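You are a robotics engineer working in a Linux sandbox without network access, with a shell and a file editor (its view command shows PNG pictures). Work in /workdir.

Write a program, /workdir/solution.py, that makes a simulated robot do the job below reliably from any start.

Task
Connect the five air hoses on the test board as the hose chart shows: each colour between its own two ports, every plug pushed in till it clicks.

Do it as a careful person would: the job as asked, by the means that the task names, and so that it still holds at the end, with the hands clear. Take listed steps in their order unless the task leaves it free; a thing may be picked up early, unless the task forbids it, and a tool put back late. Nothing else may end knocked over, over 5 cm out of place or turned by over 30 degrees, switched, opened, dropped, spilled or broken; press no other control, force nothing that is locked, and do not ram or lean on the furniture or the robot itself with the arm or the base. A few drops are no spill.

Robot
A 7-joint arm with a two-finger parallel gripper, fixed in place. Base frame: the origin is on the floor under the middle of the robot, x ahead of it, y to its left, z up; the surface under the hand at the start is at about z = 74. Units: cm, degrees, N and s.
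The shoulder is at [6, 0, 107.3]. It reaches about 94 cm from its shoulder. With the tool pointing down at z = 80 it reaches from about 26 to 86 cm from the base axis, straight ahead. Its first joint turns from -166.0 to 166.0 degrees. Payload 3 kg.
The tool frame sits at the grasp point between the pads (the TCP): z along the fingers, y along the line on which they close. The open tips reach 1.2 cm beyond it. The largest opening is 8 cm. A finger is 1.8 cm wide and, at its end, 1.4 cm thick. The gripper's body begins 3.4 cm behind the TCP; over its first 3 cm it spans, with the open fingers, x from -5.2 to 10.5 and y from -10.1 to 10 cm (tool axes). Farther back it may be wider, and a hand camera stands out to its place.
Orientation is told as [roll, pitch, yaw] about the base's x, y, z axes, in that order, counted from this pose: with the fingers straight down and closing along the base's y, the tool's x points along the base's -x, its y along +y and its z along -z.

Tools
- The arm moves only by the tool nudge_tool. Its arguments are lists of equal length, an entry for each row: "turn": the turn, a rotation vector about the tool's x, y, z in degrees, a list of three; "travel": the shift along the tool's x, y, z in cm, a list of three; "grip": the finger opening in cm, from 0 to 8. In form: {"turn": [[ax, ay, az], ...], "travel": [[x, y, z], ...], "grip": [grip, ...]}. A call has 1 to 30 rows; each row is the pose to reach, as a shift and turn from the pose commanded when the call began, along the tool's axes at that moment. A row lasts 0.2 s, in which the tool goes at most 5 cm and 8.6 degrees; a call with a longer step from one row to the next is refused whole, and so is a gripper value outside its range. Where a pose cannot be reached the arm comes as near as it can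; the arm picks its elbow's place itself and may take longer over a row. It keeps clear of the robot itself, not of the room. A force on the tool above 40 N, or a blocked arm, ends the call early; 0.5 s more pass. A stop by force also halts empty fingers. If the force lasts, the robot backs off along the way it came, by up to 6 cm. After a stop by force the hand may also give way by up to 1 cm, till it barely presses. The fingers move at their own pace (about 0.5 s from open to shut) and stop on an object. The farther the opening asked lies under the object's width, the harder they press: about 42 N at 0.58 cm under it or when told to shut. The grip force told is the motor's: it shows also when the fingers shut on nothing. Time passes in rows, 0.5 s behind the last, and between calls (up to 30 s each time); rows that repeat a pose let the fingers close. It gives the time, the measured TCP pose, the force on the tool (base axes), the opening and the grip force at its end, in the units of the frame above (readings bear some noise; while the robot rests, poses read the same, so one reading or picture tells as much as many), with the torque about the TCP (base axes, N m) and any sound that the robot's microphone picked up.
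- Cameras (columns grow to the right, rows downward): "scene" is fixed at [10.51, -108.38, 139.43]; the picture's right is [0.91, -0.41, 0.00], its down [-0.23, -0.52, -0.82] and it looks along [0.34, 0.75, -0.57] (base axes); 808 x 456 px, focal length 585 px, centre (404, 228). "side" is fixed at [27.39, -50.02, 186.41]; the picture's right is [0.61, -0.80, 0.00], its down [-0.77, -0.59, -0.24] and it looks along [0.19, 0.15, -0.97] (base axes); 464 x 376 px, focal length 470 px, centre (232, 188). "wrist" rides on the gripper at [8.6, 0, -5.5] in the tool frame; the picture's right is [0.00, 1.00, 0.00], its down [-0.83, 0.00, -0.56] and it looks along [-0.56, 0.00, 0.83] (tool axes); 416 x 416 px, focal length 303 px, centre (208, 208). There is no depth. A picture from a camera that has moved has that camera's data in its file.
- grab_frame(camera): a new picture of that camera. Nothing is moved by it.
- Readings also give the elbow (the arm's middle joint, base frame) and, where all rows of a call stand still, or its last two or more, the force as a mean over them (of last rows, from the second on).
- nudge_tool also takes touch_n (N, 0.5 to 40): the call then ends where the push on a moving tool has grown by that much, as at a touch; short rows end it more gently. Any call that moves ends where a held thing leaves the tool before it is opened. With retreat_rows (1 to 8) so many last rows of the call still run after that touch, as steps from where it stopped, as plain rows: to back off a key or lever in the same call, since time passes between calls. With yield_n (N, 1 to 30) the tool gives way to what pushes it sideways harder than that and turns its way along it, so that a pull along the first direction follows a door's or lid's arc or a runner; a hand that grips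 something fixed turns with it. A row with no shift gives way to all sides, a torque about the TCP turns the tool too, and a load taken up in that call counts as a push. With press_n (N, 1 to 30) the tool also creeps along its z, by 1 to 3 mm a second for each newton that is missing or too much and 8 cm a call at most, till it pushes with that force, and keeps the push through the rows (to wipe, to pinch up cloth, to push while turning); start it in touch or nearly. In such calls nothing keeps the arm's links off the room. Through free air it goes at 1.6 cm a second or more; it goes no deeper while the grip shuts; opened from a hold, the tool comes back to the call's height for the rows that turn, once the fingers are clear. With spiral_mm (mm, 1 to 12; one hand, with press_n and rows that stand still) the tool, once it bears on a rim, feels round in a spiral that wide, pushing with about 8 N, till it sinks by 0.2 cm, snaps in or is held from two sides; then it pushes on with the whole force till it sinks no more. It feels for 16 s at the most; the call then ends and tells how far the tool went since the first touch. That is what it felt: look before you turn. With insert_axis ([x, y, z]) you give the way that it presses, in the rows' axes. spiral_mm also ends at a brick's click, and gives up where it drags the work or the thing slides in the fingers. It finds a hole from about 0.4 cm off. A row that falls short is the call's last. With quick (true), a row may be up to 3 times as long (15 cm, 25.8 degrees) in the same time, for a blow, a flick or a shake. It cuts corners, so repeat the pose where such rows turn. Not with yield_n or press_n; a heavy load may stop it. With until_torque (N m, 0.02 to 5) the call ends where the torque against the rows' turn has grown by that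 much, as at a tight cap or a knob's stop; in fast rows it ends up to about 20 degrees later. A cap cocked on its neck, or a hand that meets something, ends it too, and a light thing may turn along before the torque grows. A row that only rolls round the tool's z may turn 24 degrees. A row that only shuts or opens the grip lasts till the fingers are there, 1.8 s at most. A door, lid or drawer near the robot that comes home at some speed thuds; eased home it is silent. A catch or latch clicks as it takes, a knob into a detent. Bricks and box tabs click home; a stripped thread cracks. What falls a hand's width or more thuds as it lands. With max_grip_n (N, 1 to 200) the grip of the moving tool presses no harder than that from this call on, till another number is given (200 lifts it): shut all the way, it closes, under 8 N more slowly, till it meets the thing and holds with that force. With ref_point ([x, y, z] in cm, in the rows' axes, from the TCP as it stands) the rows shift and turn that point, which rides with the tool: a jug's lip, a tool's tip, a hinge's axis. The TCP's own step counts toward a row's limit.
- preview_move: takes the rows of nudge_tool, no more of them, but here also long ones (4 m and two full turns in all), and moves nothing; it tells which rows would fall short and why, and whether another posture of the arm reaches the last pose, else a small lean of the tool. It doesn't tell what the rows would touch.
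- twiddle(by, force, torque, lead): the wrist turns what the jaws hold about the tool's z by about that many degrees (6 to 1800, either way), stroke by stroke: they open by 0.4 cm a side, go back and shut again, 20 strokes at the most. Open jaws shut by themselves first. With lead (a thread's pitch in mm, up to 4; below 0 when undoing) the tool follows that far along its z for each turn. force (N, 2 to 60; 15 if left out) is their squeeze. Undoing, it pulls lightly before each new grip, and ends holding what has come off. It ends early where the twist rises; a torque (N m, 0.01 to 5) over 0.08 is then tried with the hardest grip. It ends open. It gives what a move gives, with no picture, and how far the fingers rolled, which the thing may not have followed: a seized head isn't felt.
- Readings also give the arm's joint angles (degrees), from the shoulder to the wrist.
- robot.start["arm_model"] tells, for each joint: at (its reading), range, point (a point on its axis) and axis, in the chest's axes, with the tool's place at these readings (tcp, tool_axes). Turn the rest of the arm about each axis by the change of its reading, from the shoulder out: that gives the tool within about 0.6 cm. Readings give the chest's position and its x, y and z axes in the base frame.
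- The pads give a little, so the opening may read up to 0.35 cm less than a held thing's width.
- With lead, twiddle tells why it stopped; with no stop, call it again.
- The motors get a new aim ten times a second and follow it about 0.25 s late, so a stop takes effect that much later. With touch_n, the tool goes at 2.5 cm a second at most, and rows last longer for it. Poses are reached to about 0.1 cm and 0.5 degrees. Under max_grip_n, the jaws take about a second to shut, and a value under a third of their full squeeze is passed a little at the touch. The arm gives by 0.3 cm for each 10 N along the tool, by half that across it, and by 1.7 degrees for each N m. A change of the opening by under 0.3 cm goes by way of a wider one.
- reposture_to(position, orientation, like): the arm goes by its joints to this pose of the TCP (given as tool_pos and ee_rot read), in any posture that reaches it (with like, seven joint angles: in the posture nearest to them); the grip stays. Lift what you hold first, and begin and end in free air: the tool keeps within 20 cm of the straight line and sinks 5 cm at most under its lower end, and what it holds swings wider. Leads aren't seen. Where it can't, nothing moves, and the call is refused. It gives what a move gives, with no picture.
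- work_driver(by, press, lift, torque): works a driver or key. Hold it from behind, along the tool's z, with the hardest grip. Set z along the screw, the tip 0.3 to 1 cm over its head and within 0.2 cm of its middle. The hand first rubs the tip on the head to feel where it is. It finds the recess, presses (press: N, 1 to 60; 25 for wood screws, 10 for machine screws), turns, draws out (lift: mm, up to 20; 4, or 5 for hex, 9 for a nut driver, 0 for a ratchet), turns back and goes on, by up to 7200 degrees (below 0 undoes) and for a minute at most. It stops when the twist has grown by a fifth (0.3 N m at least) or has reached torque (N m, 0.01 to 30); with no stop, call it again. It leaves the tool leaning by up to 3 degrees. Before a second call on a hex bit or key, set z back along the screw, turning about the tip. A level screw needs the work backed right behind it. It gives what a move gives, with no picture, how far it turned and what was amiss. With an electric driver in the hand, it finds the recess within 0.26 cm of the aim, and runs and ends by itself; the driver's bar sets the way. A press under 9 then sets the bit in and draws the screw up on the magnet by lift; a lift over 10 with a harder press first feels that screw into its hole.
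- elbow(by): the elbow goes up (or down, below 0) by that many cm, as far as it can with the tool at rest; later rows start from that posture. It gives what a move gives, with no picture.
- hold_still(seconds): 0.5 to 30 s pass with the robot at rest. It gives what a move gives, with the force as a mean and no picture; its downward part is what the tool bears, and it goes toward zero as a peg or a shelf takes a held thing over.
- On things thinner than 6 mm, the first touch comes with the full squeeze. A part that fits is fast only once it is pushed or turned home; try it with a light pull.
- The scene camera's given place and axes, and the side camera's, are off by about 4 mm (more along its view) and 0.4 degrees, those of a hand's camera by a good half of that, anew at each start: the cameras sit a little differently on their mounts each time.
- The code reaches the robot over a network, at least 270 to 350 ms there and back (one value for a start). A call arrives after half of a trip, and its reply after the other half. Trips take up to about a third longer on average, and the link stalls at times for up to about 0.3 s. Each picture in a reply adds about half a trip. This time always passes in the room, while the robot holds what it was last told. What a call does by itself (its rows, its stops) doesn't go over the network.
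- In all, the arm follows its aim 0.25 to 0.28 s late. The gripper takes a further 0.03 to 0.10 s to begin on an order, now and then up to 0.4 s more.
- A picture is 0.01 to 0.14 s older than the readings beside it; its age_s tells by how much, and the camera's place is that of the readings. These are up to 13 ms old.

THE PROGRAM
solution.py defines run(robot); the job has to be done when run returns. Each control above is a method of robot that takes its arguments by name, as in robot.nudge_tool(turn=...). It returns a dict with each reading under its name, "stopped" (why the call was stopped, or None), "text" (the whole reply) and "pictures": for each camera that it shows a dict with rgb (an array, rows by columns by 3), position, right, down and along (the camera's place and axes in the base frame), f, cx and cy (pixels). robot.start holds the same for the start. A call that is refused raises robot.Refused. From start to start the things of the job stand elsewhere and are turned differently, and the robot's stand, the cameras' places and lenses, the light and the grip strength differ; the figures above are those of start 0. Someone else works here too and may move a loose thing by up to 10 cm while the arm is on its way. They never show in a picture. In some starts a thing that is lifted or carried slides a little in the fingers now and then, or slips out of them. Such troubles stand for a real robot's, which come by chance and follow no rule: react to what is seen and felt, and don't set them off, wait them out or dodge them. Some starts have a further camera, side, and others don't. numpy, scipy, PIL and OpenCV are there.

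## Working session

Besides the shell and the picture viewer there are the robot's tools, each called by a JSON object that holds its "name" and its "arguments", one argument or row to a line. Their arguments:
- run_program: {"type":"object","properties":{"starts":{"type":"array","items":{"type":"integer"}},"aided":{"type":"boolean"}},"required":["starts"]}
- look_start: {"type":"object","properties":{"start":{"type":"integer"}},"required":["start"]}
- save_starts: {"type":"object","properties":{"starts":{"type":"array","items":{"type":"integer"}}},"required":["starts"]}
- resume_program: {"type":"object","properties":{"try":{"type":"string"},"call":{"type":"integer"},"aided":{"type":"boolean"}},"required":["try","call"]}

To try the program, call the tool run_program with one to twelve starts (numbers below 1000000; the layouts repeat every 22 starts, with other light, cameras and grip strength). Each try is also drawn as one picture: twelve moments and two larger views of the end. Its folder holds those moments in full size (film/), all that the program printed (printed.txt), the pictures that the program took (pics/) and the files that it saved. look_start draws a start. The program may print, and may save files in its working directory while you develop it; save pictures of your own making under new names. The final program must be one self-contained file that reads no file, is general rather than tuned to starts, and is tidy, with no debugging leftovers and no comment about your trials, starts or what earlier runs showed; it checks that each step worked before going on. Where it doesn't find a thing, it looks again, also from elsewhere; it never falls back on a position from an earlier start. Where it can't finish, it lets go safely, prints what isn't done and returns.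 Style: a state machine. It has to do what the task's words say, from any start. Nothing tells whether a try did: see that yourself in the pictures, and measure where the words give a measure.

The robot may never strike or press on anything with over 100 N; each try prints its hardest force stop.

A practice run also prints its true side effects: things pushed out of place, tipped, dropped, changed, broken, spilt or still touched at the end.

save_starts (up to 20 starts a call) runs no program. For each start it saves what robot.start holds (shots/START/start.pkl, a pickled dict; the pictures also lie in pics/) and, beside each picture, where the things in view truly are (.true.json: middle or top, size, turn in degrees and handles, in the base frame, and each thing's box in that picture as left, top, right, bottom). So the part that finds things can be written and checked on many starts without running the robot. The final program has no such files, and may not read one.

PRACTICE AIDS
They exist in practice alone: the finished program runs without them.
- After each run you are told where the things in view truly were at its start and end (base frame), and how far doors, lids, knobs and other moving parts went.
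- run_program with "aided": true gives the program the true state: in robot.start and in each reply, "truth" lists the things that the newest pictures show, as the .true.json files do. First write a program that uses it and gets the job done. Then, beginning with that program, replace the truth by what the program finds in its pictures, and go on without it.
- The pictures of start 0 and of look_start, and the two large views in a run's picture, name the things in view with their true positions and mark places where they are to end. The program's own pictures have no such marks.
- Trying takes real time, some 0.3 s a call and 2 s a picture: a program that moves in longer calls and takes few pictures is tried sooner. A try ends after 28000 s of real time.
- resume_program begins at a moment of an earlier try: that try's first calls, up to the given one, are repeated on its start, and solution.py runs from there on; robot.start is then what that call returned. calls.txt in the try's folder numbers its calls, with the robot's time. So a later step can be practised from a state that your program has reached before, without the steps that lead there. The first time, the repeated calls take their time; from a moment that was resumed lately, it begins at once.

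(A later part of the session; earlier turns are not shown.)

```bash
cd /workdir/dev; cat p7_job.py
```

```text
# -------------------------------------------------------- the state machine

ALL_SPOTS = ((6, -30), (24, -28), (20, 4), (27, 34), (9, 36))
FAR_SPOTS = ((-6, 40), (-6, 12), (-6, -18), (-4, -44), (16, -46), (36, -36), (34, 42))
BOARD_EYES = ((0, -34, 40), (20, -18, 42), (20, 22, 42), (2, 38, 40))
SETTLING = 18.0  # seconds till a hanging hose has stopped swinging
TUG = 7.0  # N: a hose that pulls this hard is caught on something


def log(*words, **more):
    pass


class Job:
    """Each state is a method that acts, checks the result and returns the next state."""

    MAX_SETBACKS = 10  # for one port
    MAX_SHIFTS = 5

    def __init__(self, robot):
        self.arm = Arm(robot)
        self.room = Room()
        self.planner = Planner(self.arm, self.room)
        self.white = None  # the plate's colour, once the board is found
        self.step = None
        self.setbacks = Counter()  # by step
        self.shifts = Counter()  # by step
        self.misses = []  # where grasps have failed
        self.bystanders = {}  # by port, the plugs that lay about before a hose was plugged in there
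        self.pops = 0  # of those heard, how many have been looked into
        self.unlatched = []  # the steps whose plugs stand loosely in their ports
        self.in_the_way = None  # the step of a hose that has to be moved off another's plug
        self.approach = None
        self.rests = []  # not empty while a hose is only being moved to a better place
        self.onward = []  # the way on from the grasp
        self.held = None  # the grasp, while the fingers hold something
        self.lifted = False  # whether the held hose hangs free
        self.seat = Seat()

    def run(self):
        state = self.find_board
        while state is not None:
            log("==", state.__name__, self.arm.reply["time"], self.step and self.step.port)
            try:
                state = state()
            except Setback as setback:
                print("%s: %s" % (self.step.port if self.step else "board", setback))
                log("SETBACK", setback, scene=True)
                self.setbacks[self.step] += 1
                state = self.put_aside if self.holding and state != self.put_aside else self.withdraw

    # ---- moving and looking

    @property
    def seated(self):
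        return self.room.standing

    @property
    def holding(self):
        return self.held is not None and (0.08 if self.held.plug.lead else 0.25) < self.arm.width < 2

    @property
    def hooked(self):
        """Whether a hose pulls the raised hand down."""
        force = self.arm.force
        return self.arm.aim.place[2] > 12 and force[2] < -1.0 and np.linalg.norm(force) > 2.0

    def go(self, path, speed, **options):
        """Moves along a path; what the fingers hold has to stay in them."""
        self.arm.go(path, speed, **options)
        if self.held and not self.holding:
            raise Setback("the hose left the fingers")

    def set_down(self, path):
        """Follows a way down to the table, feeling at its end, and notes where the plug lies."""
        self.go(path[:-2], 2.2, rest=1, touch_n=TUG)
        self.arm.follow(path[-2:], 0.5, rest=1, touch_n=4)
        frame, lead = self.arm.aim @ self.held.grip.inverse(), self.held.plug.lead
        ends = [(lead, 0), (lead - HOSE_LENGTH - 2 * FERRULE, 180)]
        for along, turn in ends[:1 if self.planner.tethered(self.step) else 2]:
            place = at_height(frame.apply([along, 0, 0]), LYING_HEIGHT)
            yaw = wrap(bearing(frame.axes[:, 0]) + turn)
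            self.planner.loose.append(Plug(self.step.colour, place, yaw, 0, match=0.8))

    def swing_to(self, postures):
        """Takes the arm through free space to the first of some postures that it can get to."""
        arm, planner = self.arm, self.planner
        for goal in postures[:6]:
            for skipped in (0, 2, 6):  # a route that the arm refuses is not asked for again
                ends = planner.tool_poses(np.array([arm.joints, goal]))
                lowest = min(end.place[2] for end in ends) - 4
                route = next(islice(planner.routes(goal, lowest), skipped, None), None)
                if route is None:
                    break
                log("  swing", arm.joints.round(), np.round(route), arm.reply["time"])
                if all(map(arm.reposture, route)):
                    return True
        return False

    def travel(self, path, postures=None):
        """Brings the hand through free space to a path's start, ready to follow the path."""
        arm, planner, way = self.arm, self.planner, line(self.arm.aim, path[0])
        if (postures is None and planner.room_from_here(path) > 2 * ENOUGH_ROOM
                and self.room.clearance(way[::2], 8.0, self.room.travel_heights) > 0):
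            if arm.follow(way, 3.0 if self.held else 4.2):
                return True
            if arm.reply["stopped"]:
                raise Setback("the arm stopped short: %s" % arm.reply["stopped"])
        return self.swing_to(postures or planner.postures_for(path))

    def look_at(self, target, eye, turn=-105):
        """A picture of a target, with the hand turned so that the arm can hold it."""
        outward = bearing(np.subtract(target, self.planner.shoulder))
        for more in (0, -30, 30, -60, 60, -100, 100):
            pose = looking_pose(eye, target, outward + turn + more)
            if (self.room.clearance([pose], 8.0, self.room.travel_heights) > 0
                    and self.planner.postures_for([pose]) and self.travel([pose])):
                self.arm.rows([pose], 8.0)
                return [self.arm.look()]
        return []

    def look_down(self, spots, target=None):
        """Pictures from over spots, as far as the arm reaches, of those spots or of one target."""
        shoulder, views = self.planner.shoulder, []
        for spot in spots:
            away = spot - shoulder[:2]
            eye = shoulder[:2] + unit(away) * np.clip(np.linalg.norm(away), 36, 64)
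            views += self.look_at((*spot, 0) if target is None else target, (*eye, 47))
        return views

    def sight(self, view=None):
        return Sighting(view or self.arm.look(), self.white, self.arm.width)

    def survey(self, spots):
        """Looks at some spots, beginning with the nearer end of their row."""
        first, last = (np.linalg.norm(self.arm.aim.place[:2] - spots[k]) for k in (0, -1))
        self.take_in(self.look_down(spots if first < last else spots[::-1]))

    def take_in(self, views):
        """Brings the maps and the list of loose plugs up to date."""
        sightings = [Sighting(view, self.white, 8.0) for view in views]
        if not sightings:
            raise Setback("found no place to look from")
        self.room.take_in(sightings)
        for sighting in sightings:
            self.room.blank_out(sighting)
        self.room.note_hoses(sightings)
        found = [settled(plug) for colour in HOSE_COLOURS
                 for plug in find_plugs(sightings, colour, lambda place: place[2] < 9)]
        found = [next((old for old in self.planner.loose if old.exact and old.is_at(plug)), plug)
                 for plug in found]
        log("  loose", ["%s %s %d %d %.2f" % (p.colour[0], p.place.round(1), p.yaw, p.pitch, p.match) for p in found])
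        self.planner.loose = found + [
            plug for plug in self.planner.loose if not stencil_weights(plug, sightings)
            and all(np.linalg.norm(plug.place - other.place) > 1.5 for other in found)]

    def locate(self, rough, sightings):
        """A plug or a piece of hose as close sightings show it; only the last counts if it moved."""
        self.room.note_hoses(sightings[-1:])
        if rough.lead:
            found = [self.room.hose_near(rough) if rough.lying_hose else rough]
        else:
            found = [nearest_plug(rough, sightings, 0.85) if len(sightings) > 1 else None,
                     nearest_plug(rough, sightings[-1:], 0.75)]
        if not any(found):
            raise Setback("the %s is no longer there" % rough)
        plug = replace(found[0], exact=True) if found[0] else found[1]
        self.planner.loose = [plug if other is rough else other for other in self.planner.loose]
        return plug

    def measure_grip(self):
        """Looks where the plug sits between the fingers."""
        if not 0.9 < self.arm.width < 1.7:
            raise Setback("the fingers do not hold the plug's body")
        view = replace(self.arm.look(), camera=self.held.grip @ CAMERA_IN_TOOL @ self.arm.mount)
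        along, tail = plug_in_fingers(view, colour_maps(view, self.white)[self.step.colour])
        log("  held", along and round(along, 2), tail and round(tail, 2), self.arm.width, truth=("held", self.arm.pose @ self.held.grip.inverse(), self.step.colour))
        if along is None or along < -0.5:
            raise Setback("the plug sits badly in the fingers")
        self.seat.along = along
        if self.arm.width < 1.3 and self.seat.tip == 0:  # it has rolled onto its flats, and outward
            self.seat.tip = -0.12
        if tail is not None:
            self.seat.tail = (self.seat.tail + np.clip(0.8 * tail, -0.9, 0.5)) / 2

    # ---- choosing

    def todo(self):
        """The steps that are still to be done, without those of hoses that have been given up."""
        given_up = {step.colour for step in STEPS if self.setbacks[step] >= self.MAX_SETBACKS}
        return [step for step in STEPS
                if step.port not in self.seated and step.colour not in given_up]

    def hangs_from_partner(self, plug):
        """Whether a loose plug can be the other end of the hose that stands in the partner port."""
        anchor = PORTS[self.step.partner]
        return not any(map(plug.is_at, self.bystanders.get(self.step.partner, ()))) and all(
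            np.linalg.norm(piece.place - anchor) < HOSE_LENGTH + 3 - piece.lead
            for piece in [plug] + self.room.trace(plug) if piece.lead < 12)

    def candidates(self):
        """The loose plugs that would do for the present step."""
        step = self.step
        plugs = [plug for plug in self.planner.loose
                 if plug.colour == step.colour and plug.match > 0.75]
        if self.planner.tethered(step):
            def strain(plug):
                away = (plug.place - PORTS[step.partner])[:2]
                return (abs(np.linalg.norm(away) - TRAIL_LENGTH) / 8 + 5 * (1 - plug.match)
                        + abs(wrap(plug.yaw - bearing(away))) / 45 + len(self.room.trace(plug)) / 6)

            return sorted(filter(self.hangs_from_partner, plugs), key=strain)[:1]
        if len(plugs) > 2 and self.setbacks[step] < 2:
            # Of two like hoses, first take the one that lies where loose ends will land.
            sides = [plug.place[1] - 17 * plug.axis[1] for plug in plugs]
            return [plug for plug, side in zip(plugs, sides) if side > max(sides) - 15]
        return plugs

    def searches(self):
        """Rows of spots at which to look for the plug: where it should be, then everywhere."""
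        plugs = self.candidates()
        if plugs:
            ends = [max(plugs, key=lambda plug: side * plug.place[1]).place[:2] for side in (1, -1)]
            yield [ends[0] + [-5, 0], (ends[0] + ends[1]) / 2 + [5, 0], ends[1] + [-5, 0]][
                :2 if len(plugs) == 1 else 3]
        yield ALL_SPOTS
        yield FAR_SPOTS

    def misses_at(self, plug):
        return sum(np.linalg.norm(plug.place - miss) < 2 for miss in self.misses)

    def plan_to_fetch(self, plugs):
        """The best approach to one of some plugs that lets the hand push it into its port."""
        plans = [self.planner.fetch(self.step, plug) for plug in plugs if self.misses_at(plug) < 2]
        return min(filter(None, plans), default=None,
                   key=lambda plan: plan.cost + 8 * self.misses_at(plan.grasp.plug))

    def plan_to_shift(self, plugs, rests):
        """The best approach to a plug or its hose from which it can be laid in a better place."""
        planner = self.planner
        pieces = plugs + [piece for plug in plugs if not planner.tethered(self.step)
                          for piece in self.room.trace(plug)[:12 if len(plugs) > 1 else None]]
        grasps = [grasp for piece in pieces if self.misses_at(piece) < 3
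                  for grasp in planner.grasps_to_shift(piece)[:6]]
        for grasp in grasps:
            grasp.cost += 8 * self.misses_at(grasp.plug)
        grasps.sort(key=lambda grasp: grasp.cost)
        return planner.approach(grasps, lambda grasp: planner.ways_off(self.step, grasp, rests))

    def hose_across(self, grasp):
        """The step of another hose that a grasp would catch too and that can be moved, or None."""
        if grasp.pinches and self.planner.tethered(self.step) and self.step is self.todo()[0]:
            near = self.room.around(grasp.plug.place, 3.0)
            for step in self.todo():
                if (step.colour != self.step.colour and (self.room.hoses[step.colour] & near).any()
                        and self.shifts[step] < self.MAX_SHIFTS):
                    return step
        return None

    def choose_grasp(self, plug):
        """A grasp of a plug under the hand, and a way on, that the arm can follow as it stands."""
        planner, options = self.planner, []
        grasps = planner.grasps_to_shift(plug) if self.rests else planner.grasps_for(self.step, plug)
        for grasp in grasps[:10]:
            if self.arm.aim.distance_to(grasp.hover)[1] > 40 or any(
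                    cost < grasp.cost - 9 for cost, _, _ in options):
                continue
            ways = (planner.ways_off(self.step, grasp, self.rests) if self.rests
                    else planner.ways_on(self.step, grasp))
            for rank, way in zip(range(8), ways):
                room = planner.room_from_here(line(grasp.hover, grasp.pose) + way)
                if room > ENOUGH_ROOM / 2:
                    options.append((grasp.cost + rank - min(room, 10), grasp, way))
                if room > 10:
                    break
        if not options:
            raise Setback("cannot get at the %s" % plug)
        return min(options, key=lambda option: option[0])[1:]

    # ---- states

    def find_board(self):
        """Finds the board roughly in the fixed camera, then exactly with the hand's."""
        arm = self.arm
        arm.set_board(Pose(np.zeros(3), np.eye(3)))
        arm.set_board(sight_board(arm.look("scene"))[0])
        self.room.tall = self.room.within(26, 64, -68, 68)
        self.room.set_standing([])
        arm.follow(self.planner.way_out())
        views = (self.look_at((0, 0, 5), (-2, -2, 37), -165)
                 + self.look_at((0, 8, 5), (-1, 10, 24), -115)
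                 + self.look_at((0, -6, 5), (6, -12, 24), -70))
        close, views = len(views), views + self.look_down(ALL_SPOTS)
        board, mount, agreeing = calibrate(views) if views else (None, None, 0)
        log("  calibration", len(views), agreeing, board.place.round(2), mount.place.round(2))
        if agreeing < 15:
            raise Setback("did not find the board's ports")
        arm.set_board(arm.board @ board)
        arm.mount = mount
        views = [replace(view, camera=board.inverse() @ view.camera @ mount) for view in views]
        self.white = plate_white(views)
        self.take_in(views[close:])
        return self.next_step

    def next_step(self):
        """Picks the next plug to be pushed in, or goes on to check the board."""
        if self.white is None:
            return self.find_board if self.setbacks[None] < 3 else self.finish
        if self.todo() and self.arm.pops == self.pops:
            self.step, self.in_the_way = self.in_the_way or self.todo()[0], None
            return self.find_plug
        self.step, self.pops = None, self.arm.pops
        return self.check_board if self.setbacks[None] < self.MAX_SETBACKS else self.finish

    def find_plug(self):
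        """Looks for the plug to be taken next and plans how to get at it."""
        due = self.step is self.todo()[0]  # otherwise its hose is only in the way
        for spots in self.searches():
            self.survey(spots)
            plugs = self.candidates()
            self.approach, self.rests = self.plan_to_fetch(plugs if due else []), []
            if plugs and self.shifts[self.step] < self.MAX_SHIFTS and (
                    not self.approach or self.approach.grasp.pinches):
                rests = self.planner.rests(self.step)
                shift = self.plan_to_shift(plugs, rests)
                if shift and not (self.approach and shift.grasp.pinches):
                    self.approach, self.rests = shift, rests
            log("  plan", [str(plug) for plug in plugs], self.approach and (str(self.approach.grasp.plug), round(self.approach.cost, 1), self.approach.grasp.cost), [str(rest) for rest in self.rests[:1]])
            if self.approach:
                return self.inspect
            if not due:
                self.shifts[self.step] = self.MAX_SHIFTS
                return self.next_step
        return self.find_hose

    def find_hose(self):
        """Plans to move a plug that the hand cannot get at by taking its hose in the air."""
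        step, planner = self.step, self.planner
        if planner.tethered(step) and self.shifts[step] < self.MAX_SHIFTS + 2:
            port = PORTS[step.partner]
            outward = bearing(port - planner.shoulder) + 25 * self.setbacks[step]
            views = self.look_down([(port + 15 * heading(outward + turn))[:2]
                                    for turn in (-135, -45, 45, 135)], port)
            if len(views) > 1:
                self.rests = planner.rests(step)
                pieces = follow_hose(step, [Sighting(view, self.white, 8.0) for view in views])
                log("  arch", [(p.lead, p.place.round(1).tolist(), round(p.yaw), round(p.pitch)) for p in pieces])
                self.approach = self.plan_to_shift(pieces, self.rests)
                if self.approach:
                    return self.inspect
        self.setbacks[step] += 1
        raise Setback("found no %s plug that the hand can get at" % step.colour)

    def inspect(self):
        """Comes down over the plug and measures it from close by, from two sides."""
        approach, plug, sightings = self.approach, self.approach.grasp.plug, []
        self.misses.append(plug.place)
        if not self.travel(approach.legs[0], [approach.joints]):
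            raise Setback("found no way for the arm")
        for leg in approach.legs:
            self.go(leg, 3.5, opening=5.0, rest=2)
            sightings.append(self.sight())
        for _ in range(3):
            plug = self.locate(plug, sightings)
            log("  close", plug.place.round(2), round(plug.yaw, 1), round(plug.pitch, 1), round(plug.match, 2), plug.lead, plug.exact, truth=("plug", plug_pose(plug.place, plug.yaw, plug.pitch), plug.colour))
            approach.grasp, self.onward = self.choose_grasp(plug)
            if plug.exact or self.arm.aim.distance_to(approach.grasp.hover)[0] < 1.0:
                break
            self.go([approach.grasp.hover], 2.0, rest=3)
            sightings = [self.sight()]
        log("  grasp", approach.grasp.cost, approach.grasp.sink, approach.grasp.roll, np.degrees(np.arccos(approach.grasp.grip.axes[0, 2])).round(), approach.grasp.grip.place, approach.grasp.grip.axes[:, 1].round(1), approach.grasp.opening)
        self.in_the_way = self.hose_across(approach.grasp)
        if self.in_the_way:
            log("  in the way", self.in_the_way.colour)
            self.misses.pop()
            return self.withdraw
        return self.take

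    def take(self):
        """Closes the fingers on the plug, or on the hose."""
        arm, grasp = self.arm, self.approach.grasp
        near = grasp.pose.shifted((grasp.hover.place - grasp.pose.place) * 0.4)
        goal = grasp.pose.shifted(-0.12 * UP * grasp.plug.lying_hose)
        self.go(line(arm.aim, grasp.hover, near), 2.0, opening=grasp.opening, rest=2)
        for _ in range(2):
            free = arm.follow([goal], 0.45, rest=1, touch_n=6)
            if not free or arm.pose.distance_to(goal)[0] < 0.25:
                break
        log("  down", round(arm.pose.distance_to(goal)[0], 2), arm.force.round(1))
        if arm.pose.distance_to(goal)[0] > 0.3:
            raise Setback("the fingers met something on their way to the %s" % grasp.plug)
        if arm.force[2] > 1.2:  # the fingertips must not scrape the table
            arm.rows([arm.pose.shifted(0.08 * UP)] * 2)
        arm.set_opening(0.0)
        self.held = replace(grasp, sink=0.0, grip=grasp.frame.inverse()
                            @ grasp.pose.shifted(UP * grasp.sink / 2))
        self.seat = Seat(0.0, 0.0, -0.25) if grasp.plug.pitch > 8 else Seat(0.0, 0.1, 0.05)
        log("  width", arm.width, arm.reply["grip_force"])
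        self.lifted = False
        if not self.holding:
            self.held = None
            raise Setback("the fingers missed the %s" % grasp.plug)
        if not self.rests:
            self.measure_grip()
        return self.carry

    def carry(self):
        """Lifts the plug and brings it over its port, or on toward a better place."""
        step, planner = self.step, self.planner
        if self.rests and planner.tethered(step):
            self.set_down(self.onward)
        else:
            self.go(self.onward[:-1], 2.5, rest=2, touch_n=TUG)
        self.lifted = not planner.tethered(step)
        self.misses.pop()
        planner.loose = [plug for plug in planner.loose if plug is not self.held.plug]
        if self.rests:
            self.shifts[step] += 1
            return self.withdraw if planner.tethered(step) else self.put_aside
        if not planner.tethered(step):
            lay = planner.way_to_lay(step, self.seat.grip(self.held.grip))
            if lay is None or not self.travel(lay[0]):
                raise Setback("found no way to the port")
            path, rest = lay
            log("  lay", rest, rest.yaw)
            self.arm.wait(SETTLING)
            self.go(path[:-1], 2.2, rest=2)
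            self.bystanders[step.port] = planner.loose
            planner.loose = planner.loose + [replace(rest, match=1.0)]
        return self.push

    def put_aside(self):
        """Lays the held hose down: where it can be fetched if it hangs free, else where it lay."""
        step, planner, here = self.step, self.planner, self.arm.aim
        if not self.lifted:
            gone = np.argmin([here.distance_to(pose)[0] for pose in self.onward[:-1]])
            if gone > 1:
                self.set_down(self.onward[gone::-1])
            return self.withdraw
        ways = planner.ways_to_lie(step, self.held, self.rests or planner.rests(step))
        self.go(planner.way_up(CARRY_HEIGHT), 2.5, touch_n=TUG)
        path = next(filter(planner.postures_for, ways), None)
        if not (path and self.travel(path)):
            path = planner.way_to_table()
        if path is None:
            raise Setback("found no place to put the hose down")
        self.arm.wait(SETTLING)
        self.set_down(path)
        return self.withdraw

    def push(self):
        """Pushes the plug in till it clicks; each miss tells something about its seat."""
        arm, seat, top = self.arm, self.seat, PORTS[self.step.port]
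        lean = bearing((arm.aim @ self.held.grip.inverse()).axes[:, 2])
        tips, tilts, tilt = cycle((0.45, -0.9, 0.45)), cycle((-0.5, 0.5, 0.0)), 0.0
        for _ in range(7):
            self.measure_grip()
            grip = self.planner.grip_at_port(
                self.step, self.held.grip, replace(seat, tail=seat.tail + tilt), lean)
            self.go([plug_pose(top + UP * HOVER, lean, 90) @ grip], 1.0, rest=2)
            down = (-UP @ arm.aim.axes).tolist()
            arm.rows([arm.aim] * 3, press_n=16, spiral_mm=4, insert_axis=down)
            at = (arm.pose @ grip.inverse()).place - top
            aside, across = at @ heading(lean), at @ heading(lean + 90)
            log("  pushed", at.round(2), "aside %.2f tip %.2f tail %.2f" % (aside, seat.tip, seat.tail + tilt), arm.heard("snap"), arm.force.round(1), arm.reply["time"])
            if arm.heard("snap"):
                return self.let_go
            if at[2] > TIP - 0.25:  # the tip stayed on the rim
                seat.tip += next(tips)
            elif at[2] < SEATED_HEIGHT + 0.08 or np.hypot(aside, 2.6 * across) > 0.62:  # it slid off
                seat.tip += 0.45 * np.sign(aside)
            else:  # it found the hole, but the plug is tilted
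                arm.rows([arm.aim] * 8, press_n=21, insert_axis=down)
                log("  again", ((arm.pose @ grip.inverse()).place - top).round(2), arm.heard("snap"), arm.force.round(1), arm.reply["time"])
                if arm.heard("snap"):
                    return self.let_go
                seat.tip -= aside
                tilt = next(tilts) if abs(aside) < 0.2 else 0.0
            self.go([arm.aim.shifted(UP * (HOVER + 1.2 - at[2]))], 1.0, rest=2)
            if abs(seat.tip) > 1.5:
                break
        raise Setback("the plug did not go in")

    def let_go(self):
        """Opens the fingers, draws back and looks whether the plug stands in its port."""
        arm, step = self.arm, self.step
        arm.set_opening(NARROW + 0.3)
        self.held = None
        self.room.set_standing({*self.seated, step.port})
        path = self.planner.way_out()
        arm.follow(path[:5], 2.0, rest=1)
        arm.set_opening(5.0)
        plug = standing_plug(step, [self.sight()])
        log("  stands", (plug.place - PORTS[step.port]).round(2), round(plug.match, 2), truth=("plug", plug_pose(plug.place, 0, 90), plug.colour))
        if not arm.follow(path[4:] or path, 3.0, rest=2, touch_n=TUG) or self.hooked:
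            self.withdraw()
        log("  out", scene=True)
        return self.next_step if plug.match > 0.6 else self.check_board

    def withdraw(self):
        """Lets go and brings the hand up into free space, without any hose on it."""
        arm, planner = self.arm, self.planner
        if self.held is None or arm.width > 0.08:  # fingers that lost a hose must not catch it
            arm.set_opening(np.clip(arm.opening, WIDE, 5.0))
        self.held = None
        for attempt in range(8):
            ways = list(planner.ways_to_unhook()) if self.hooked else []
            if ways:
                log("  unhook", attempt, len(ways), arm.force.round(1), scene=True)
                arm.follow(ways[attempt % len(ways)], 1.5, touch_n=TUG)
            clear = arm.follow(planner.way_out(), 2.5, touch_n=TUG)
            if clear or attempt and self.room.clearance([arm.aim], 8.0) > 0:
                arm.set_opening(8.0)
            if (clear or attempt > 2) and not self.hooked:
                break
        log("  out", scene=True)
        return self.next_step

    def check_board(self):
        """Looks whether every plug that was pushed in still stands in its port, all the way in."""
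        sightings = [self.sight(view) for eye in BOARD_EYES
                     for view in self.look_at((0, 0.2 * eye[1], 6), eye, -60)]
        if not sightings:
            raise Setback("found no place to look from")
        self.unlatched = []
        for step in [step for step in STEPS if step.port in self.seated]:
            match = max(standing_plug(step, [sighting]).match for sighting in sightings)
            height = standing_plug(step, sightings).place[2] - PORTS[step.port][2]
            log("  check", step.port, round(height, 2), round(match, 2))
            if match < 0.7:
                print("%s: the plug is not in its port" % step.port)
                self.setbacks[step] += 1
                self.room.set_standing([port for port in self.seated if port != step.port])
            elif height > (SEATED_HEIGHT + LOOSE_HEIGHT) / 2:
                print("%s: the plug is not latched" % step.port)
                self.unlatched.append(step)
        for step in self.unlatched:
            if self.setbacks[step] < self.MAX_SETBACKS:
                self.step = step
                self.setbacks[step] += 2
                return self.press_home
        return self.next_step if self.todo() else self.finish

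    def press_home(self):
        """Takes hold of a plug that stands loosely in its port and pushes it in again."""
        arm, path = self.arm, self.planner.way_to_press(self.step)
        if path is None or not self.travel(path):
            raise Setback("found no way to the port")
        self.go(path[:-4], 2.5, opening=5.0, rest=1, touch_n=TUG)
        self.go(path[-4:], 1.0, opening=NARROW + 0.3, rest=1, touch_n=TUG)
        arm.set_opening(0.0)
        if not 0.9 < arm.width < 1.7:
            raise Setback("the fingers do not hold the plug's body")
        arm.rows([arm.aim] * 10, press_n=18, insert_axis=(-UP @ arm.aim.axes).tolist())
        log("  pressed", arm.heard("snap"), arm.width, arm.pose.place - path[-1].place)
        return self.let_go

    def finish(self):
        """Tells how far the job got."""
        missing = [step.port for step in STEPS
                   if step.port not in self.seated or step in self.unlatched]
        print("Not done: no latched plug in " + ", ".join(missing) if missing
              else "All five hoses are connected.")
        return None


def run(robot):
    Job(robot).run()
```

```bash
cd /workdir/dev; sed -n 40,262p p6_plan.py
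```

```text
    @property
    def key(self):
        return [*self.plug.place, self.plug.yaw, self.plug.pitch, self.roll]

    @property
    def frame(self):
        return plug_pose(self.plug.place, *self.key[3:])

    @property
    def pose(self):
        return (self.frame @ self.grip).shifted(-self.sink * UP)

    @property
    def hover(self):
        """Where the hand takes its last look: straight back from the plug, or straight up."""
        back = self.frame.axes[:, 2] if self.plug.pitch < 45 else -self.pose.axes[:, 2]
        return self.pose.shifted(5.5 * back)


@dataclass
class Approach:
    """The way down to a grasp, as legs that each end in a look, and the posture at its top."""
    grasp: Grasp
    legs: list
    joints: np.ndarray
    cost: float


class ArmPlanner:
    """Finds postures in which the arm can follow the hand, and ways between postures."""

    def __init__(self, arm, room):
        self.arm, self.room, self.kinematics = arm, room, arm.kinematics

    @property
    def shoulder(self):
        return self.arm.board.inverse().apply(self.kinematics.shoulder)

    def arm_room(self, joints):
        """For rows of postures, the arm's clearance, scaled like a joint's room."""
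        bulges = self.kinematics.bulges(joints)
        from_base = np.linalg.norm((bulges[:, 4:] - self.kinematics.shoulder)[..., :2], axis=-1)
        from_mast = np.minimum(bulges[:, :2, 0].mean(1) - MAST[0] - 7,
                               np.linalg.norm(bulges[:, 2:, :2] - MAST, axis=-1).min(1) - 12)
        from_room = self.room.arm_clearance(self.arm.board.inverse().apply(bulges))
        return ENOUGH_ROOM + 3 * np.minimum.reduce([from_room, from_base.min(1) - 17, from_mast])

    def postures(self, pose):
        """Rows of postures that reach a pose with room to spare."""
        joints = self.kinematics.postures(self.arm.board @ pose)
        if not len(joints) or np.linalg.norm((pose.place - self.shoulder)[:2]) < 24:
            return joints[:0]
        return joints[np.minimum(self.kinematics.margin(joints), self.arm_room(joints)) > ENOUGH_ROOM]

    def follow_up(self, path, joints):
        """For rows of starting postures: the least room along a path, and where each ends."""
        history, room = self.kinematics.track(joints, [self.arm.board @ pose for pose in path])
        clear = self.arm_room(history.reshape(-1, 7)).reshape(len(path), -1).min(0)
        return np.minimum(room, clear), history[-1]

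    def effort(self, joints):
        """How awkward rows of postures are, and how far from the present one."""
        return (0.04 * abs(joints[:, 2]) + 0.03 * abs(joints[:, 4])
                + 0.012 * abs(joints - self.arm.joints).sum(1))

    def postures_for(self, path):
        """Postures at a path's start from which the arm can follow it, best first."""
        joints = self.postures(path[-1])
        if not len(joints):
            return []
        room, starts = self.follow_up(path[::-1], joints)
        order = np.argsort(self.effort(starts) - np.minimum(room, 22))
        return [starts[k] for k in order if room[k] > ENOUGH_ROOM]

    def room_from_here(self, path):
        return self.follow_up(line(self.arm.aim, path[0]) + path, self.arm.joints[None])[0][0]

    def tool_poses(self, joints):
        places, axes, _, _ = self.kinematics.chain(joints)
        to_board = self.arm.board.inverse()
        return [to_board @ Pose(*pose) for pose in zip(places, axes)]

    def swing_is_free(self, joints, lowest):
        """Whether the hand stays over everything, fingers downward, through rows of postures."""
        path = self.tool_poses(joints)
        places, heights = np.array([pose.place for pose in path]), self.room.travel_heights
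        rooms = np.array([self.arm_room(joints) - ENOUGH_ROOM + 2,
                          np.linalg.norm((places - self.shoulder)[:, :2], axis=1) - 24])
        return (places[:, 2].min() > lowest and max(pose.axes[2, 2] for pose in path) < 0.1
                and (rooms.min(1) >= np.minimum(rooms[:, 0], 0)).all()
                and self.room.clearance(path, 8.0, heights)
                >= min(self.room.clearance(path[:1], 8.0, heights), 0))

    def short_swings(self, start, end):
        """Postures that cut a swing into parts in which the tool goes fairly straight."""
        places = self.kinematics.chain(np.linspace(start, end, 15))[0]
        bow = np.linalg.norm(places - np.linspace(places[0], places[-1], 15), axis=1).max()
        if bow < 18 and places[:, 2].min() > min(places[0, 2], places[-1, 2]) - 4:
            return [end]
        middle = (start + end) / 2
        return self.short_swings(start, middle) + self.short_swings(middle, end)

    def routes(self, goal, lowest):
        """Free ways from the present posture to another, as lists of postures."""
        start = self.arm.joints
        detours = np.random.default_rng(0).normal(size=(250, 7)) * [20, 20, 20, 25, 20, 25, 5]
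        detours = np.vstack([np.zeros(7), detours[np.argsort(np.linalg.norm(detours, axis=1))]])
        for detour in detours:
            via = (start + goal) / 2 + detour
            joints = np.vstack([np.linspace(start, via, 14), np.linspace(via, goal, 14)])
            if self.kinematics.margin(via) > 2 and self.swing_is_free(joints, lowest):
                yield (self.short_swings(start, via) + self.short_swings(via, goal)
                       if detour.any() else self.short_swings(start, goal))


class Planner(ArmPlanner):
    """Works out ways for the hand that touch nothing and that the arm can follow."""

    def __init__(self, arm, room):
        super().__init__(arm, room)
        self.loose = []  # the loose plugs as last seen

    def grasps(self, plug, grips):
        """The ways to grasp a plug in which the hand touches nothing else, best first."""
        plugs, hoses = self.room.clutter(plug, self.loose)
        heights = np.maximum(self.room.heights, plugs)
        raised = 0.0 if plug.lead else min(plug.place[2] - resting_height(plug), 0.8)
        found = []
        for roll in (0,) if plug.lying_hose else (0, -12, 12, -25, 25, -45, 45):
            for rank, grip in enumerate(grips):
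                skewed = abs(grip.axes[1, 1]) < 0.8
                options = []
                for opening, sink in product((WIDE + 1.5, WIDE + 0.7) if skewed else (WIDE, NARROW),
                                             (raised, 0.0) if raised > 0.25 else (0.0,)):
                    grasp = Grasp(plug, roll, grip, opening, sink)
                    if (self.room.clearance([grasp.pose], opening, heights) < 0.08 or
                            self.room.clearance(line(grasp.pose, grasp.hover), opening, heights) < 0):
                        continue
                    tips = np.vstack([grasp.pose.apply(finger_points(gap))
                                      for gap in (1.5, 2.5, opening + 0.3)])
                    grasp.pinches = (tips[:, 2] < self.room.at(hoses, tips)).any()
                    grasp.cost = (10 * rank / len(grips) + abs(roll) / 4 + 3 * len(options)
                                  + 20 * grasp.pinches + (6 + plug.lead / 3) * (plug.lead > 0))
                    options.append(grasp)
                found += sorted(options, key=lambda grasp: grasp.cost)[:1]
        return sorted(found, key=lambda grasp: grasp.cost)

    def tops_over(self, pose):
        """Poses in the free space over a low one, from which to come down to it."""
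        away = (pose.place - self.shoulder)[:2]
        handy = self.shoulder[:2] + unit(away) * np.clip(np.linalg.norm(away), 50, 62)
        upright = pose.righted(0.6).axes
        for place, axes in ((pose.place, pose.axes), (handy, upright), (handy, pose.axes)):
            for height in (26.0, TRAVEL_HEIGHT, TRAVEL_HEIGHT + 6):
                top = Pose(at_height(place, max(height, pose.place[2])), axes)
                if self.room.clearance([top], 8.0, self.room.travel_heights) > 1.5:
                    yield top
                    break

    def ways_down(self, grasp):
        """Ways from free space to a view of a plug from the side, and on to the hover over it."""
        hover, count = grasp.hover, 0
        outward = hover.axes[:, 1] * np.sign(hover.axes[:, 1] @ at_height(hover.place, 0))
        for side, back, rise in ((6, 5, 3), (-6, 5, 3), (6, 3, 9), (-6, 3, 9), (5, 0, 9),
                                 (-5, 0, 9), (3, 3, 5), (-3, 3, 5), (0, 0, 6)):
            aside = hover.shifted(side * outward + rise * UP - back * heading(grasp.plug.yaw))
            last = line(aside, hover)
            if count < 8 and self.room.clearance(last, 8.0) > 1.0:
                for top in self.tops_over(aside):
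                    first = line(top, aside)
                    if self.room.clearance(first[::2], 8.0) > 1.0:
                        count += 1
                        yield first, last

    def ways_up(self, grasp):
        """Ways to lift a free hose by a grasped plug until it hangs."""
        place, (yaw, pitch, roll) = grasp.plug.place, grasp.key[3:]
        inward = unit(at_height([8.0, 0.0] - place[:2], 0))
        back, upright = -heading(yaw), 95 - np.degrees(np.arccos(grasp.grip.axes[0, 2]))
        for drift, steepness in ((back, 1.0), (inward, 1.0), (back, 0.4), (0 * back, 0.6),
                                 (inward, 0.2)):
            keys = [grasp.key, [*(place + UP * 4), yaw, pitch, roll]]
            for far, height, dip in ((3, 13, 15), (10, 27, 40), (15, CARRY_HEIGHT, 55)):
                keys.append([*at_height(place + far * drift, max(height, place[2] + 4)), yaw,
                             max(min(dip * steepness, upright), pitch), roll])
            path = sweep(keys, grasp.grip)
            if self.room.clearance(path[3:], 1.3) > 0.5:
                yield path

    def leans_at(self, step, grip, leans=()):
        """The leans with which the hand has room to push a plug home and to let go of it."""
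        top = PORTS[step.port]
        heights = np.where(self.room.around(top, PORT_RADIUS + 0.2), 0, self.room.heights)
        for lean in leans or dict.fromkeys(step.leans + tuple(range(-100, 101, 25))):
            path = sweep([[*(top + UP * rise), lean, 90, 0] for rise in (HOVER, SEATED_HEIGHT)], grip)
            shaken = [path[-1].shifted(0.3 * heading(angle)) for angle in range(0, 360, 90)]
            if self.room.clearance(path + shaken, NARROW + 0.3, heights) > 0:
                yield lean

    def grip_at_port(self, step, aimed, seat, lean):
        """The grip by which to set a plug on its port, as upright as hand and arm have room for."""
        for share in (1.0, 0.6, 0.3, 0.0):
            grip = replace(seat, tail=seat.tip + share * (seat.tail - seat.tip)).grip(aimed)
            seated = plug_pose(PORTS[step.port] + UP * SEATED_HEIGHT, lean, 90) @ grip
            if list(self.leans_at(step, grip, [lean])) and self.room_from_here([seated]) > 1:
                break
        return grip

    def way_round(self, step, grasp, end, high=False):
        """The way from a grasp to a key for a hose that is plugged in, round that port; or None.

        A high way leads nearly over the port, so that the hose cannot wrap round another one.
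        """
        anchor, start, end = PORTS[step.partner], np.array(grasp.key), np.array(end)
        end[3] = start[3] + wrap(end[3] - start[3])
        offsets = start[:2] - anchor[:2], end[:2] - anchor[:2]
        (first, last), (far, near) = map(bearing, offsets), map(np.linalg.norm, offsets)
        scale = 1 - grasp.plug.lead / HOSE_LENGTH
        lifted = start + [*(6 * UP - heading(first) * np.clip(far - 22 * scale, 0, 4)), 0, 3, 0]
        before = end + [*(5 * UP - heading(last) * np.clip(near - 22, 0, 4)), 0, 0, 0]
        arcs = [((0.25, 18 * scale, max(summit - 4, lifted[2] - 2)), (0.55, swing * scale, summit),
                 (0.8, (swing * scale + near) / 2, summit - 1))
```

```bash
cd /workdir/dev; cat t51.py; cat snap.py; cat strip.py; cat dry.py; cat wrap.py; cat t24.py
```

```text
import snap,sys,re,time
from main import *
for run,s in ((35,130),(36,114),(36,118)):
    t=open('/workdir/runs/%03d_start%d/log.txt'%(run,s)).read()
    c=int(re.findall(r'\[(\d+)\] == carry \S+ PUSHER IN',t)[0])
    J=snap.load(run,s,c,'carry'); P=J.planner; grip=J.seat.grip(J.held.grip); st=J.step
    print(s,[str(p) for p in P.loose if p.place[1]<-20],'blue cells',(J.room.hoses['blue']&J.room.within(-10,25,-50,-30)).sum())
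    for trail in (-60,-66,-72,-78,-84,-92,-100):
        for path,rest in P.lays(st,grip,trail):
            if P.postures_for(path): print('  ',trail,rest.place.round(),round(rest.yaw),'crowd %.1f risk %.2f'%(P.crowd(rest),P.risk(st,rest))); break
"""snapshots of a Job at each state; load(run,start,call) gives the Job as it was at the last state begun at or before that call"""
import pickle,zlib,glob,copy,numpy as np
MAPS=('bare','covered','tall','supply','hoses','ceiling','standing')
def dump(job,n,name,f):
    a=job.arm; slim=lambda r:{k:v for k,v in r.items() if k!='pictures'}
    d=dict(job={k:v for k,v in vars(job).items() if k not in('arm','room','planner')},room={k:getattr(job.room,k) for k in MAPS},loose=job.planner.loose,
      arm=dict(reply=slim(a.reply),board=a.board,mount=a.mount,opening=a.opening,aim=a.aim,pops=a.pops),start=slim(a.robot.start))
    pickle.dump((n,name,zlib.compress(pickle.dumps(d),1)),f); f.flush()
class Fake:
    def __init__(s,start): s.start=start
def load(run,start,call,state=None):
    import main
    f=open(glob.glob('/workdir/runs/%03d_start%d/snap.pkl'%(run,start))[0],'rb'); best=None
    while True:
        try: n,name,z=pickle.load(f)
        except EOFError: break
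        if n<=call and (state is None or name==state): best=n,name,z
    d=pickle.loads(zlib.decompress(best[2])); J=main.Job(Fake(d['start'])); vars(J).update(d['job']); vars(J.arm).update(d['arm']); vars(J.room).update(d['room'])
    if J.step: J.step=next(s for s in main.STEPS if s.port==J.step.port)
    J.room.set_standing(J.room.standing); J.planner.loose=d['loose']; J.at=best[:2]; return J
"""final.py = main.py without the log calls"""
import re,ast
s=open('main.py').read()
s=s.replace('def log(*words, **more):\n    pass\n\n\n','')
s=re.sub(r'(?m)^ +log\(.*\n','',s)
s=s.rstrip()+'\n'
assert 'log(' not in s
open('final.py','w').write(s)
t=ast.parse(s)
words=re.findall(r'\w+',s)
from collections import Counter
c=Counter(words)
for n in ast.walk(t):
    if isinstance(n,(ast.FunctionDef,ast.ClassDef)) and c[n.name]<2: print('unused',n.name)
    if isinstance(n,ast.FunctionDef):
        st={x.id for x in ast.walk(n) if isinstance(x,ast.Name) and isinstance(x.ctx,ast.Store)}|{a.arg for a in n.args.args}
        ld={x.id for x in ast.walk(n) if isinstance(x,ast.Name) and isinstance(x.ctx,ast.Load)}
        u=st-ld-{'_','self'}
        if u: print('unused in',n.name,u)
for n in t.body:
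    if isinstance(n,ast.Assign):
        for x in ast.walk(n.targets[0]):
            if isinstance(x,ast.Name) and c[x.id]<2: print('unused',x.id)
    if isinstance(n,(ast.Import,ast.ImportFrom)):
        for a in n.names:
            if c[a.asname or a.name]<2: print('unused import',a.name)
for x in set(re.findall(r'self\.(\w+)',s)):
    if c[x]<2: print('unused attr',x)
for i,l in enumerate(s.split('\n')):
    if len(l)>102: print('long',i+1,len(l))
print(len(s.split('\n')),'lines')
"""dry run: solution.py has to get as far as its first robot call"""
import os,pickle,runpy
os.makedirs('/tmp/x_start%s'%os.sys.argv[1],exist_ok=True); os.chdir('/tmp/x_start%s'%os.sys.argv[1])
class R:
    start=pickle.load(open('/workdir/shots/0/start.pkl','rb'))
    class Refused(Exception): pass
    def __getattr__(s,n): print('first call',n); os._exit(0)
runpy.run_path('/workdir/solution.py')['run'](R())
"""dev wrapper: records calls, writes log.txt, compares with the truth when aided"""
import sys,time,traceback,numpy as np
import main,rec,snap
def go(robot,setup=None,scene=True):
    R=rec.Rec(robot); f=open('log.txt','w')
    rec.print=lambda *a:(print(*a,file=f),f.flush())
    job=main.Job(R); sf=open('snap.pkl','wb')
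    def log(*w,truth=None,scene=False):
        w=list(w)
        if w[0]=='==': snap.dump(job,R.n,w[1],sf)
        if truth and 'truth' in getattr(R,'last',{}):
            kind,pose,col=truth; B=job.arm.board.inverse()
            T=[B.apply(t['centre']) for t in R.last['truth'] if t['name']==col+' hose plug']
            if T:
                c=min(T,key=lambda c:np.linalg.norm(c-pose.place)); w+=['| truth in its frame',(pose.inverse().apply(c)-[.1,0,0]).round(2)]
        if scene and SC: job.arm.look('scene')
        print('[%d]'%R.n,*w,file=f); f.flush()
    SC=scene; main.log=log
    if setup: setup(job)
    try: job.run()
    except Exception: traceback.print_exc(file=f); f.flush(); print(traceback.format_exc()[-600:])
import re,glob,sys,numpy as np,collections
out=collections.defaultdict(list)
for d in sorted(sum([glob.glob('/workdir/runs/%03d_start*'%int(r)) for r in sys.argv[1:]],[])):
    step=None; lay={}
    for l in open(d+'/log.txt'):
        m=re.search(r'== \w+ [\d.]+ (.*)',l)
        if m: step=m[1]
        m=re.search(r'lay (\w+) plug at \[(.*?)\] (\S+)',l)
        if m: lay[m[1]]=(step,np.array(m[2].split(),float)[:2].round(),round(float(m[3])))
        m=re.search(r'close \[(.*?)\] (\S+) (\S+)',l)
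        if m and step in('PUSH P','AIR 2','LIFT A','PUSH A','PUSH B'):
            c={'AIR 2':'blue','PUSH P':'blue','LIFT A':'green','PUSH A':'red','PUSH B':'yellow'}[step]
            if c in lay: s,p,y=lay.pop(c); out[s].append('%s:(%d,%d)%d>(%d,%d)%d/%d'%(d.split('start')[1],*p,y,*np.round(np.array(m[1].split(),float)[:2]),float(m[2]),float(m[3])))
for k,v in out.items(): print(k,' '.join(v))
```

```bash
cd /workdir/dev; export OMP_NUM_THREADS=1; python t24.py 35 36 37; time python t51.py
```

```text
LIFT P 110:(15,28)10>(17,26)11/17 111:(15,28)10>(17,26)13/16 126:(15,28)10>(17,26)12/14 127:(15,28)10>(16,26)12/16 128:(15,28)10>(17,26)19/9 129:(15,28)10>(16,26)16/6 130:(15,28)10>(17,27)18/14 131:(15,28)10>(17,27)17/13 112:(17,26)1>(19,24)16/6 113:(15,28)10>(16,26)16/8 114:(15,28)10>(17,27)18/11 115:(14,30)19>(15,28)20/16 116:(14,30)19>(15,28)19/12 117:(18,24)-9>(19,20)-6/19 118:(15,28)10>(17,27)22/17 119:(15,28)10>(17,27)17/14 120:(15,28)10>(17,26)17/11 121:(14,30)19>(15,27)67/8 122:(17,26)1>(17,24)0/11 123:(15,28)10>(18,27)23/14 114:(15,28)10>(16,26)12/18 115:(14,30)19>(15,28)22/15 118:(15,28)10>(17,27)18/13 123:(15,28)10>(16,26)11/18
LIFT UP 110:(-8,-36)-88>(-7,-37)-88/18 111:(-8,-36)-88>(-7,-37)-88/16 126:(-8,-36)-88>(-7,-37)-88/18 127:(-8,-36)-88>(-7,-37)-87/16 128:(-8,-36)-88>(-8,-36)-79/15 129:(-8,-36)-88>(-7,-37)-90/18 130:(-8,-36)-88>(-7,-37)-88/16 131:(-8,-36)-88>(-7,-37)-87/16 112:(-8,-36)-88>(-7,-36)-87/15 113:(-8,-36)-88>(-7,-37)-86/18 114:(-8,-36)-88>(-9,-36)-80/17 115:(-8,-36)-88>(-6,-37)-99/19 116:(-8,-36)-88>(-7,-37)-88/17 117:(-8,-36)-88>(-7,-37)-87/16 118:(-8,-36)-88>(-9,-37)-92/17 119:(-8,-36)-88>(-5,-37)-96/20 120:(-8,-36)-88>(-8,-37)-88/18 121:(-8,-36)-88>(-7,-37)-87/15 122:(-8,-36)-88>(-7,-37)-87/16 123:(-8,-36)-88>(-7,-37)-88/18 114:(-8,-36)-88>(-7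,-37)-88/16 115:(-8,-36)-88>(-7,-37)-90/17 118:(-8,-36)-88>(-8,-37)-92/19 123:(-8,-36)-88>(-8,-37)-88/17
AIR 1 110:(15,43)30>(17,41)33/11 111:(17,42)22>(18,29)-21/0 126:(15,43)30>(9,36)42/21 127:(15,43)30>(14,40)25/0 128:(15,43)30>(16,41)26/5 129:(15,43)30>(14,40)27/0 130:(15,43)30>(17,43)41/8 131:(15,43)30>(10,44)51/0 112:(19,41)14>(18,37)15/0 113:(20,40)16>(23,38)20/0 114:(19,41)14>(15,39)21/0 115:(19,41)14>(15,36)-4/0 116:(16,43)20>(13,41)35/0 117:(19,41)14>(20,38)20/0 118:(17,42)22>(16,40)27/5 119:(19,41)14>(16,39)21/0 120:(19,41)14>(18,38)10/0 121:(19,41)14>(21,38)26/0 122:(19,41)14>(20,33)-1/0 123:(19,41)14>(18,42)37/1 114:(19,41)14>(7,39)63/0 115:(19,41)14>(21,40)33/7 118:(19,41)14>(17,41)32/3 123:(19,41)14>(18,38)17/0
PUSHER OUT 110:(15,-33)-30>(13,-34)-57/20 111:(15,-33)-30>(17,-32)-46/8 126:(15,-33)-30>(17,-32)-46/13 127:(13,-34)-38>(15,-34)-53/17 128:(7,-35)-48>(13,-26)-10/0 129:(13,-34)-38>(13,-31)-39/14 130:(13,-34)-38>(7,-36)-76/23 131:(15,-33)-30>(24,-24)-10/7 112:(15,-33)-30>(13,-17)-3/45 113:(7,-35)-60>(9,-34)-69/29 114:(15,-33)-41>(15,-33)-53/11 115:(9,-34)-52>(11,-34)-55/25 116:(15,-33)-30>(27,-21)-1/10 117:(9,-34)-52>(10,-34)-61/15 118:(15,-33)-30>(14,-34)-57/19 119:(13,-34)-38>(15,-32)-38/18 120:(13,-34)-38>(16,-33)-51/18 121:(15,-33)-30>(18,-32)-42/12 122:(15,-33)-30>(15,-34)-55/10 123:(11,-34)-45>(23,-12)43/22 114:(13,-34)-38>(15,-33)-53/15 115:(9,-34)-52>(11,-35)-62/18 118:(15,-33)-30>(19,-32)-49/16 123:(11,-34)-45>(20,-31)-40/19
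PUSHER IN 110:(6,-42)-69>(6,-43)-76/11 111:(6,-42)-69>(6,-43)-76/15 126:(1,-42)-86>(0,-43)-97/14 127:(6,-42)-69>(5,-43)-76/12 129:(6,-42)-69>(6,-44)-75/13 130:(6,-42)-69>(8,-43)-70/0 131:(6,-42)-69>(6,-43)-76/16 112:(1,-42)-86>(2,-42)-98/0 113:(6,-42)-69>(6,-42)-65/9 114:(6,-42)-69>(5,-43)-79/15 115:(6,-42)-69>(5,-42)-63/10 116:(1,-42)-86>(1,-44)-89/9 117:(6,-42)-69>(5,-43)-81/17 119:(6,-42)-69>(6,-44)-79/16 120:(1,-42)-86>(-2,-43)-98/8 121:(6,-42)-69>(7,-44)-89/18 122:(1,-42)-86>(1,-42)-88/19 123:(6,-42)-69>(7,-43)-75/18 114:(6,-42)-69>(6,-43)-103/10 115:(6,-42)-69>(5,-43)-72/17 118:(1,-42)-86>(1,-44)-100/15 123:(6,-42)-69>(6,-43)-70/19
130 ['red plug at [ 22.6 -35.9   0.9]', 'blue plug at [  5.6 -41.4   0.6]'] blue cells 149
   -60 [ 12. -41.   1.] -46 crowd 0.0 risk 0.00
   -66 [ 10. -42.   1.] -54 crowd 1.6 risk 0.17
   -72 [  8. -42.   1.] -61 crowd 3.9 risk 0.67
   -78 [  6. -42.   1.] -69 crowd 0.8 risk 0.43
   -84 [  4. -42.   1.] -76 crowd 3.9 risk 0.83
   -92 [  1. -42.   1.] -86 crowd 1.3 risk 0.17
   -100 [ -1. -41.   1.] -96 crowd 0.0 risk 0.00
114 ['blue plug at [  5.9 -42.9   0.6]', 'red plug at [ 13.9 -46.7   0.6]'] blue cells 175
118 ['blue plug at [  7.7 -37.2   0.6]', 'red plug at [  8.4 -48.1   0.6]'] blue cells 117
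   -60 [ 13. -41.   1.] -49 crowd 0.5 risk 0.00
   -66 [ 10. -42.   1.] -54 crowd 1.8 risk 0.07
   -72 [  8. -42.   1.] -61 crowd 1.8 risk 0.27
   -78 [  6. -42.   1.] -69 crowd 1.3 risk 0.07
   -84 [  4. -42.   1.] -76 crowd 1.3 risk 0.00
   -92 [  1. -42.   1.] -86 crowd 0.0 risk 0.00
   -100 [ -1. -41.   1.] -96 crowd 0.0 risk 0.00
real	0m11.052s
user	0m10.962s
sys	0m0.068s
```

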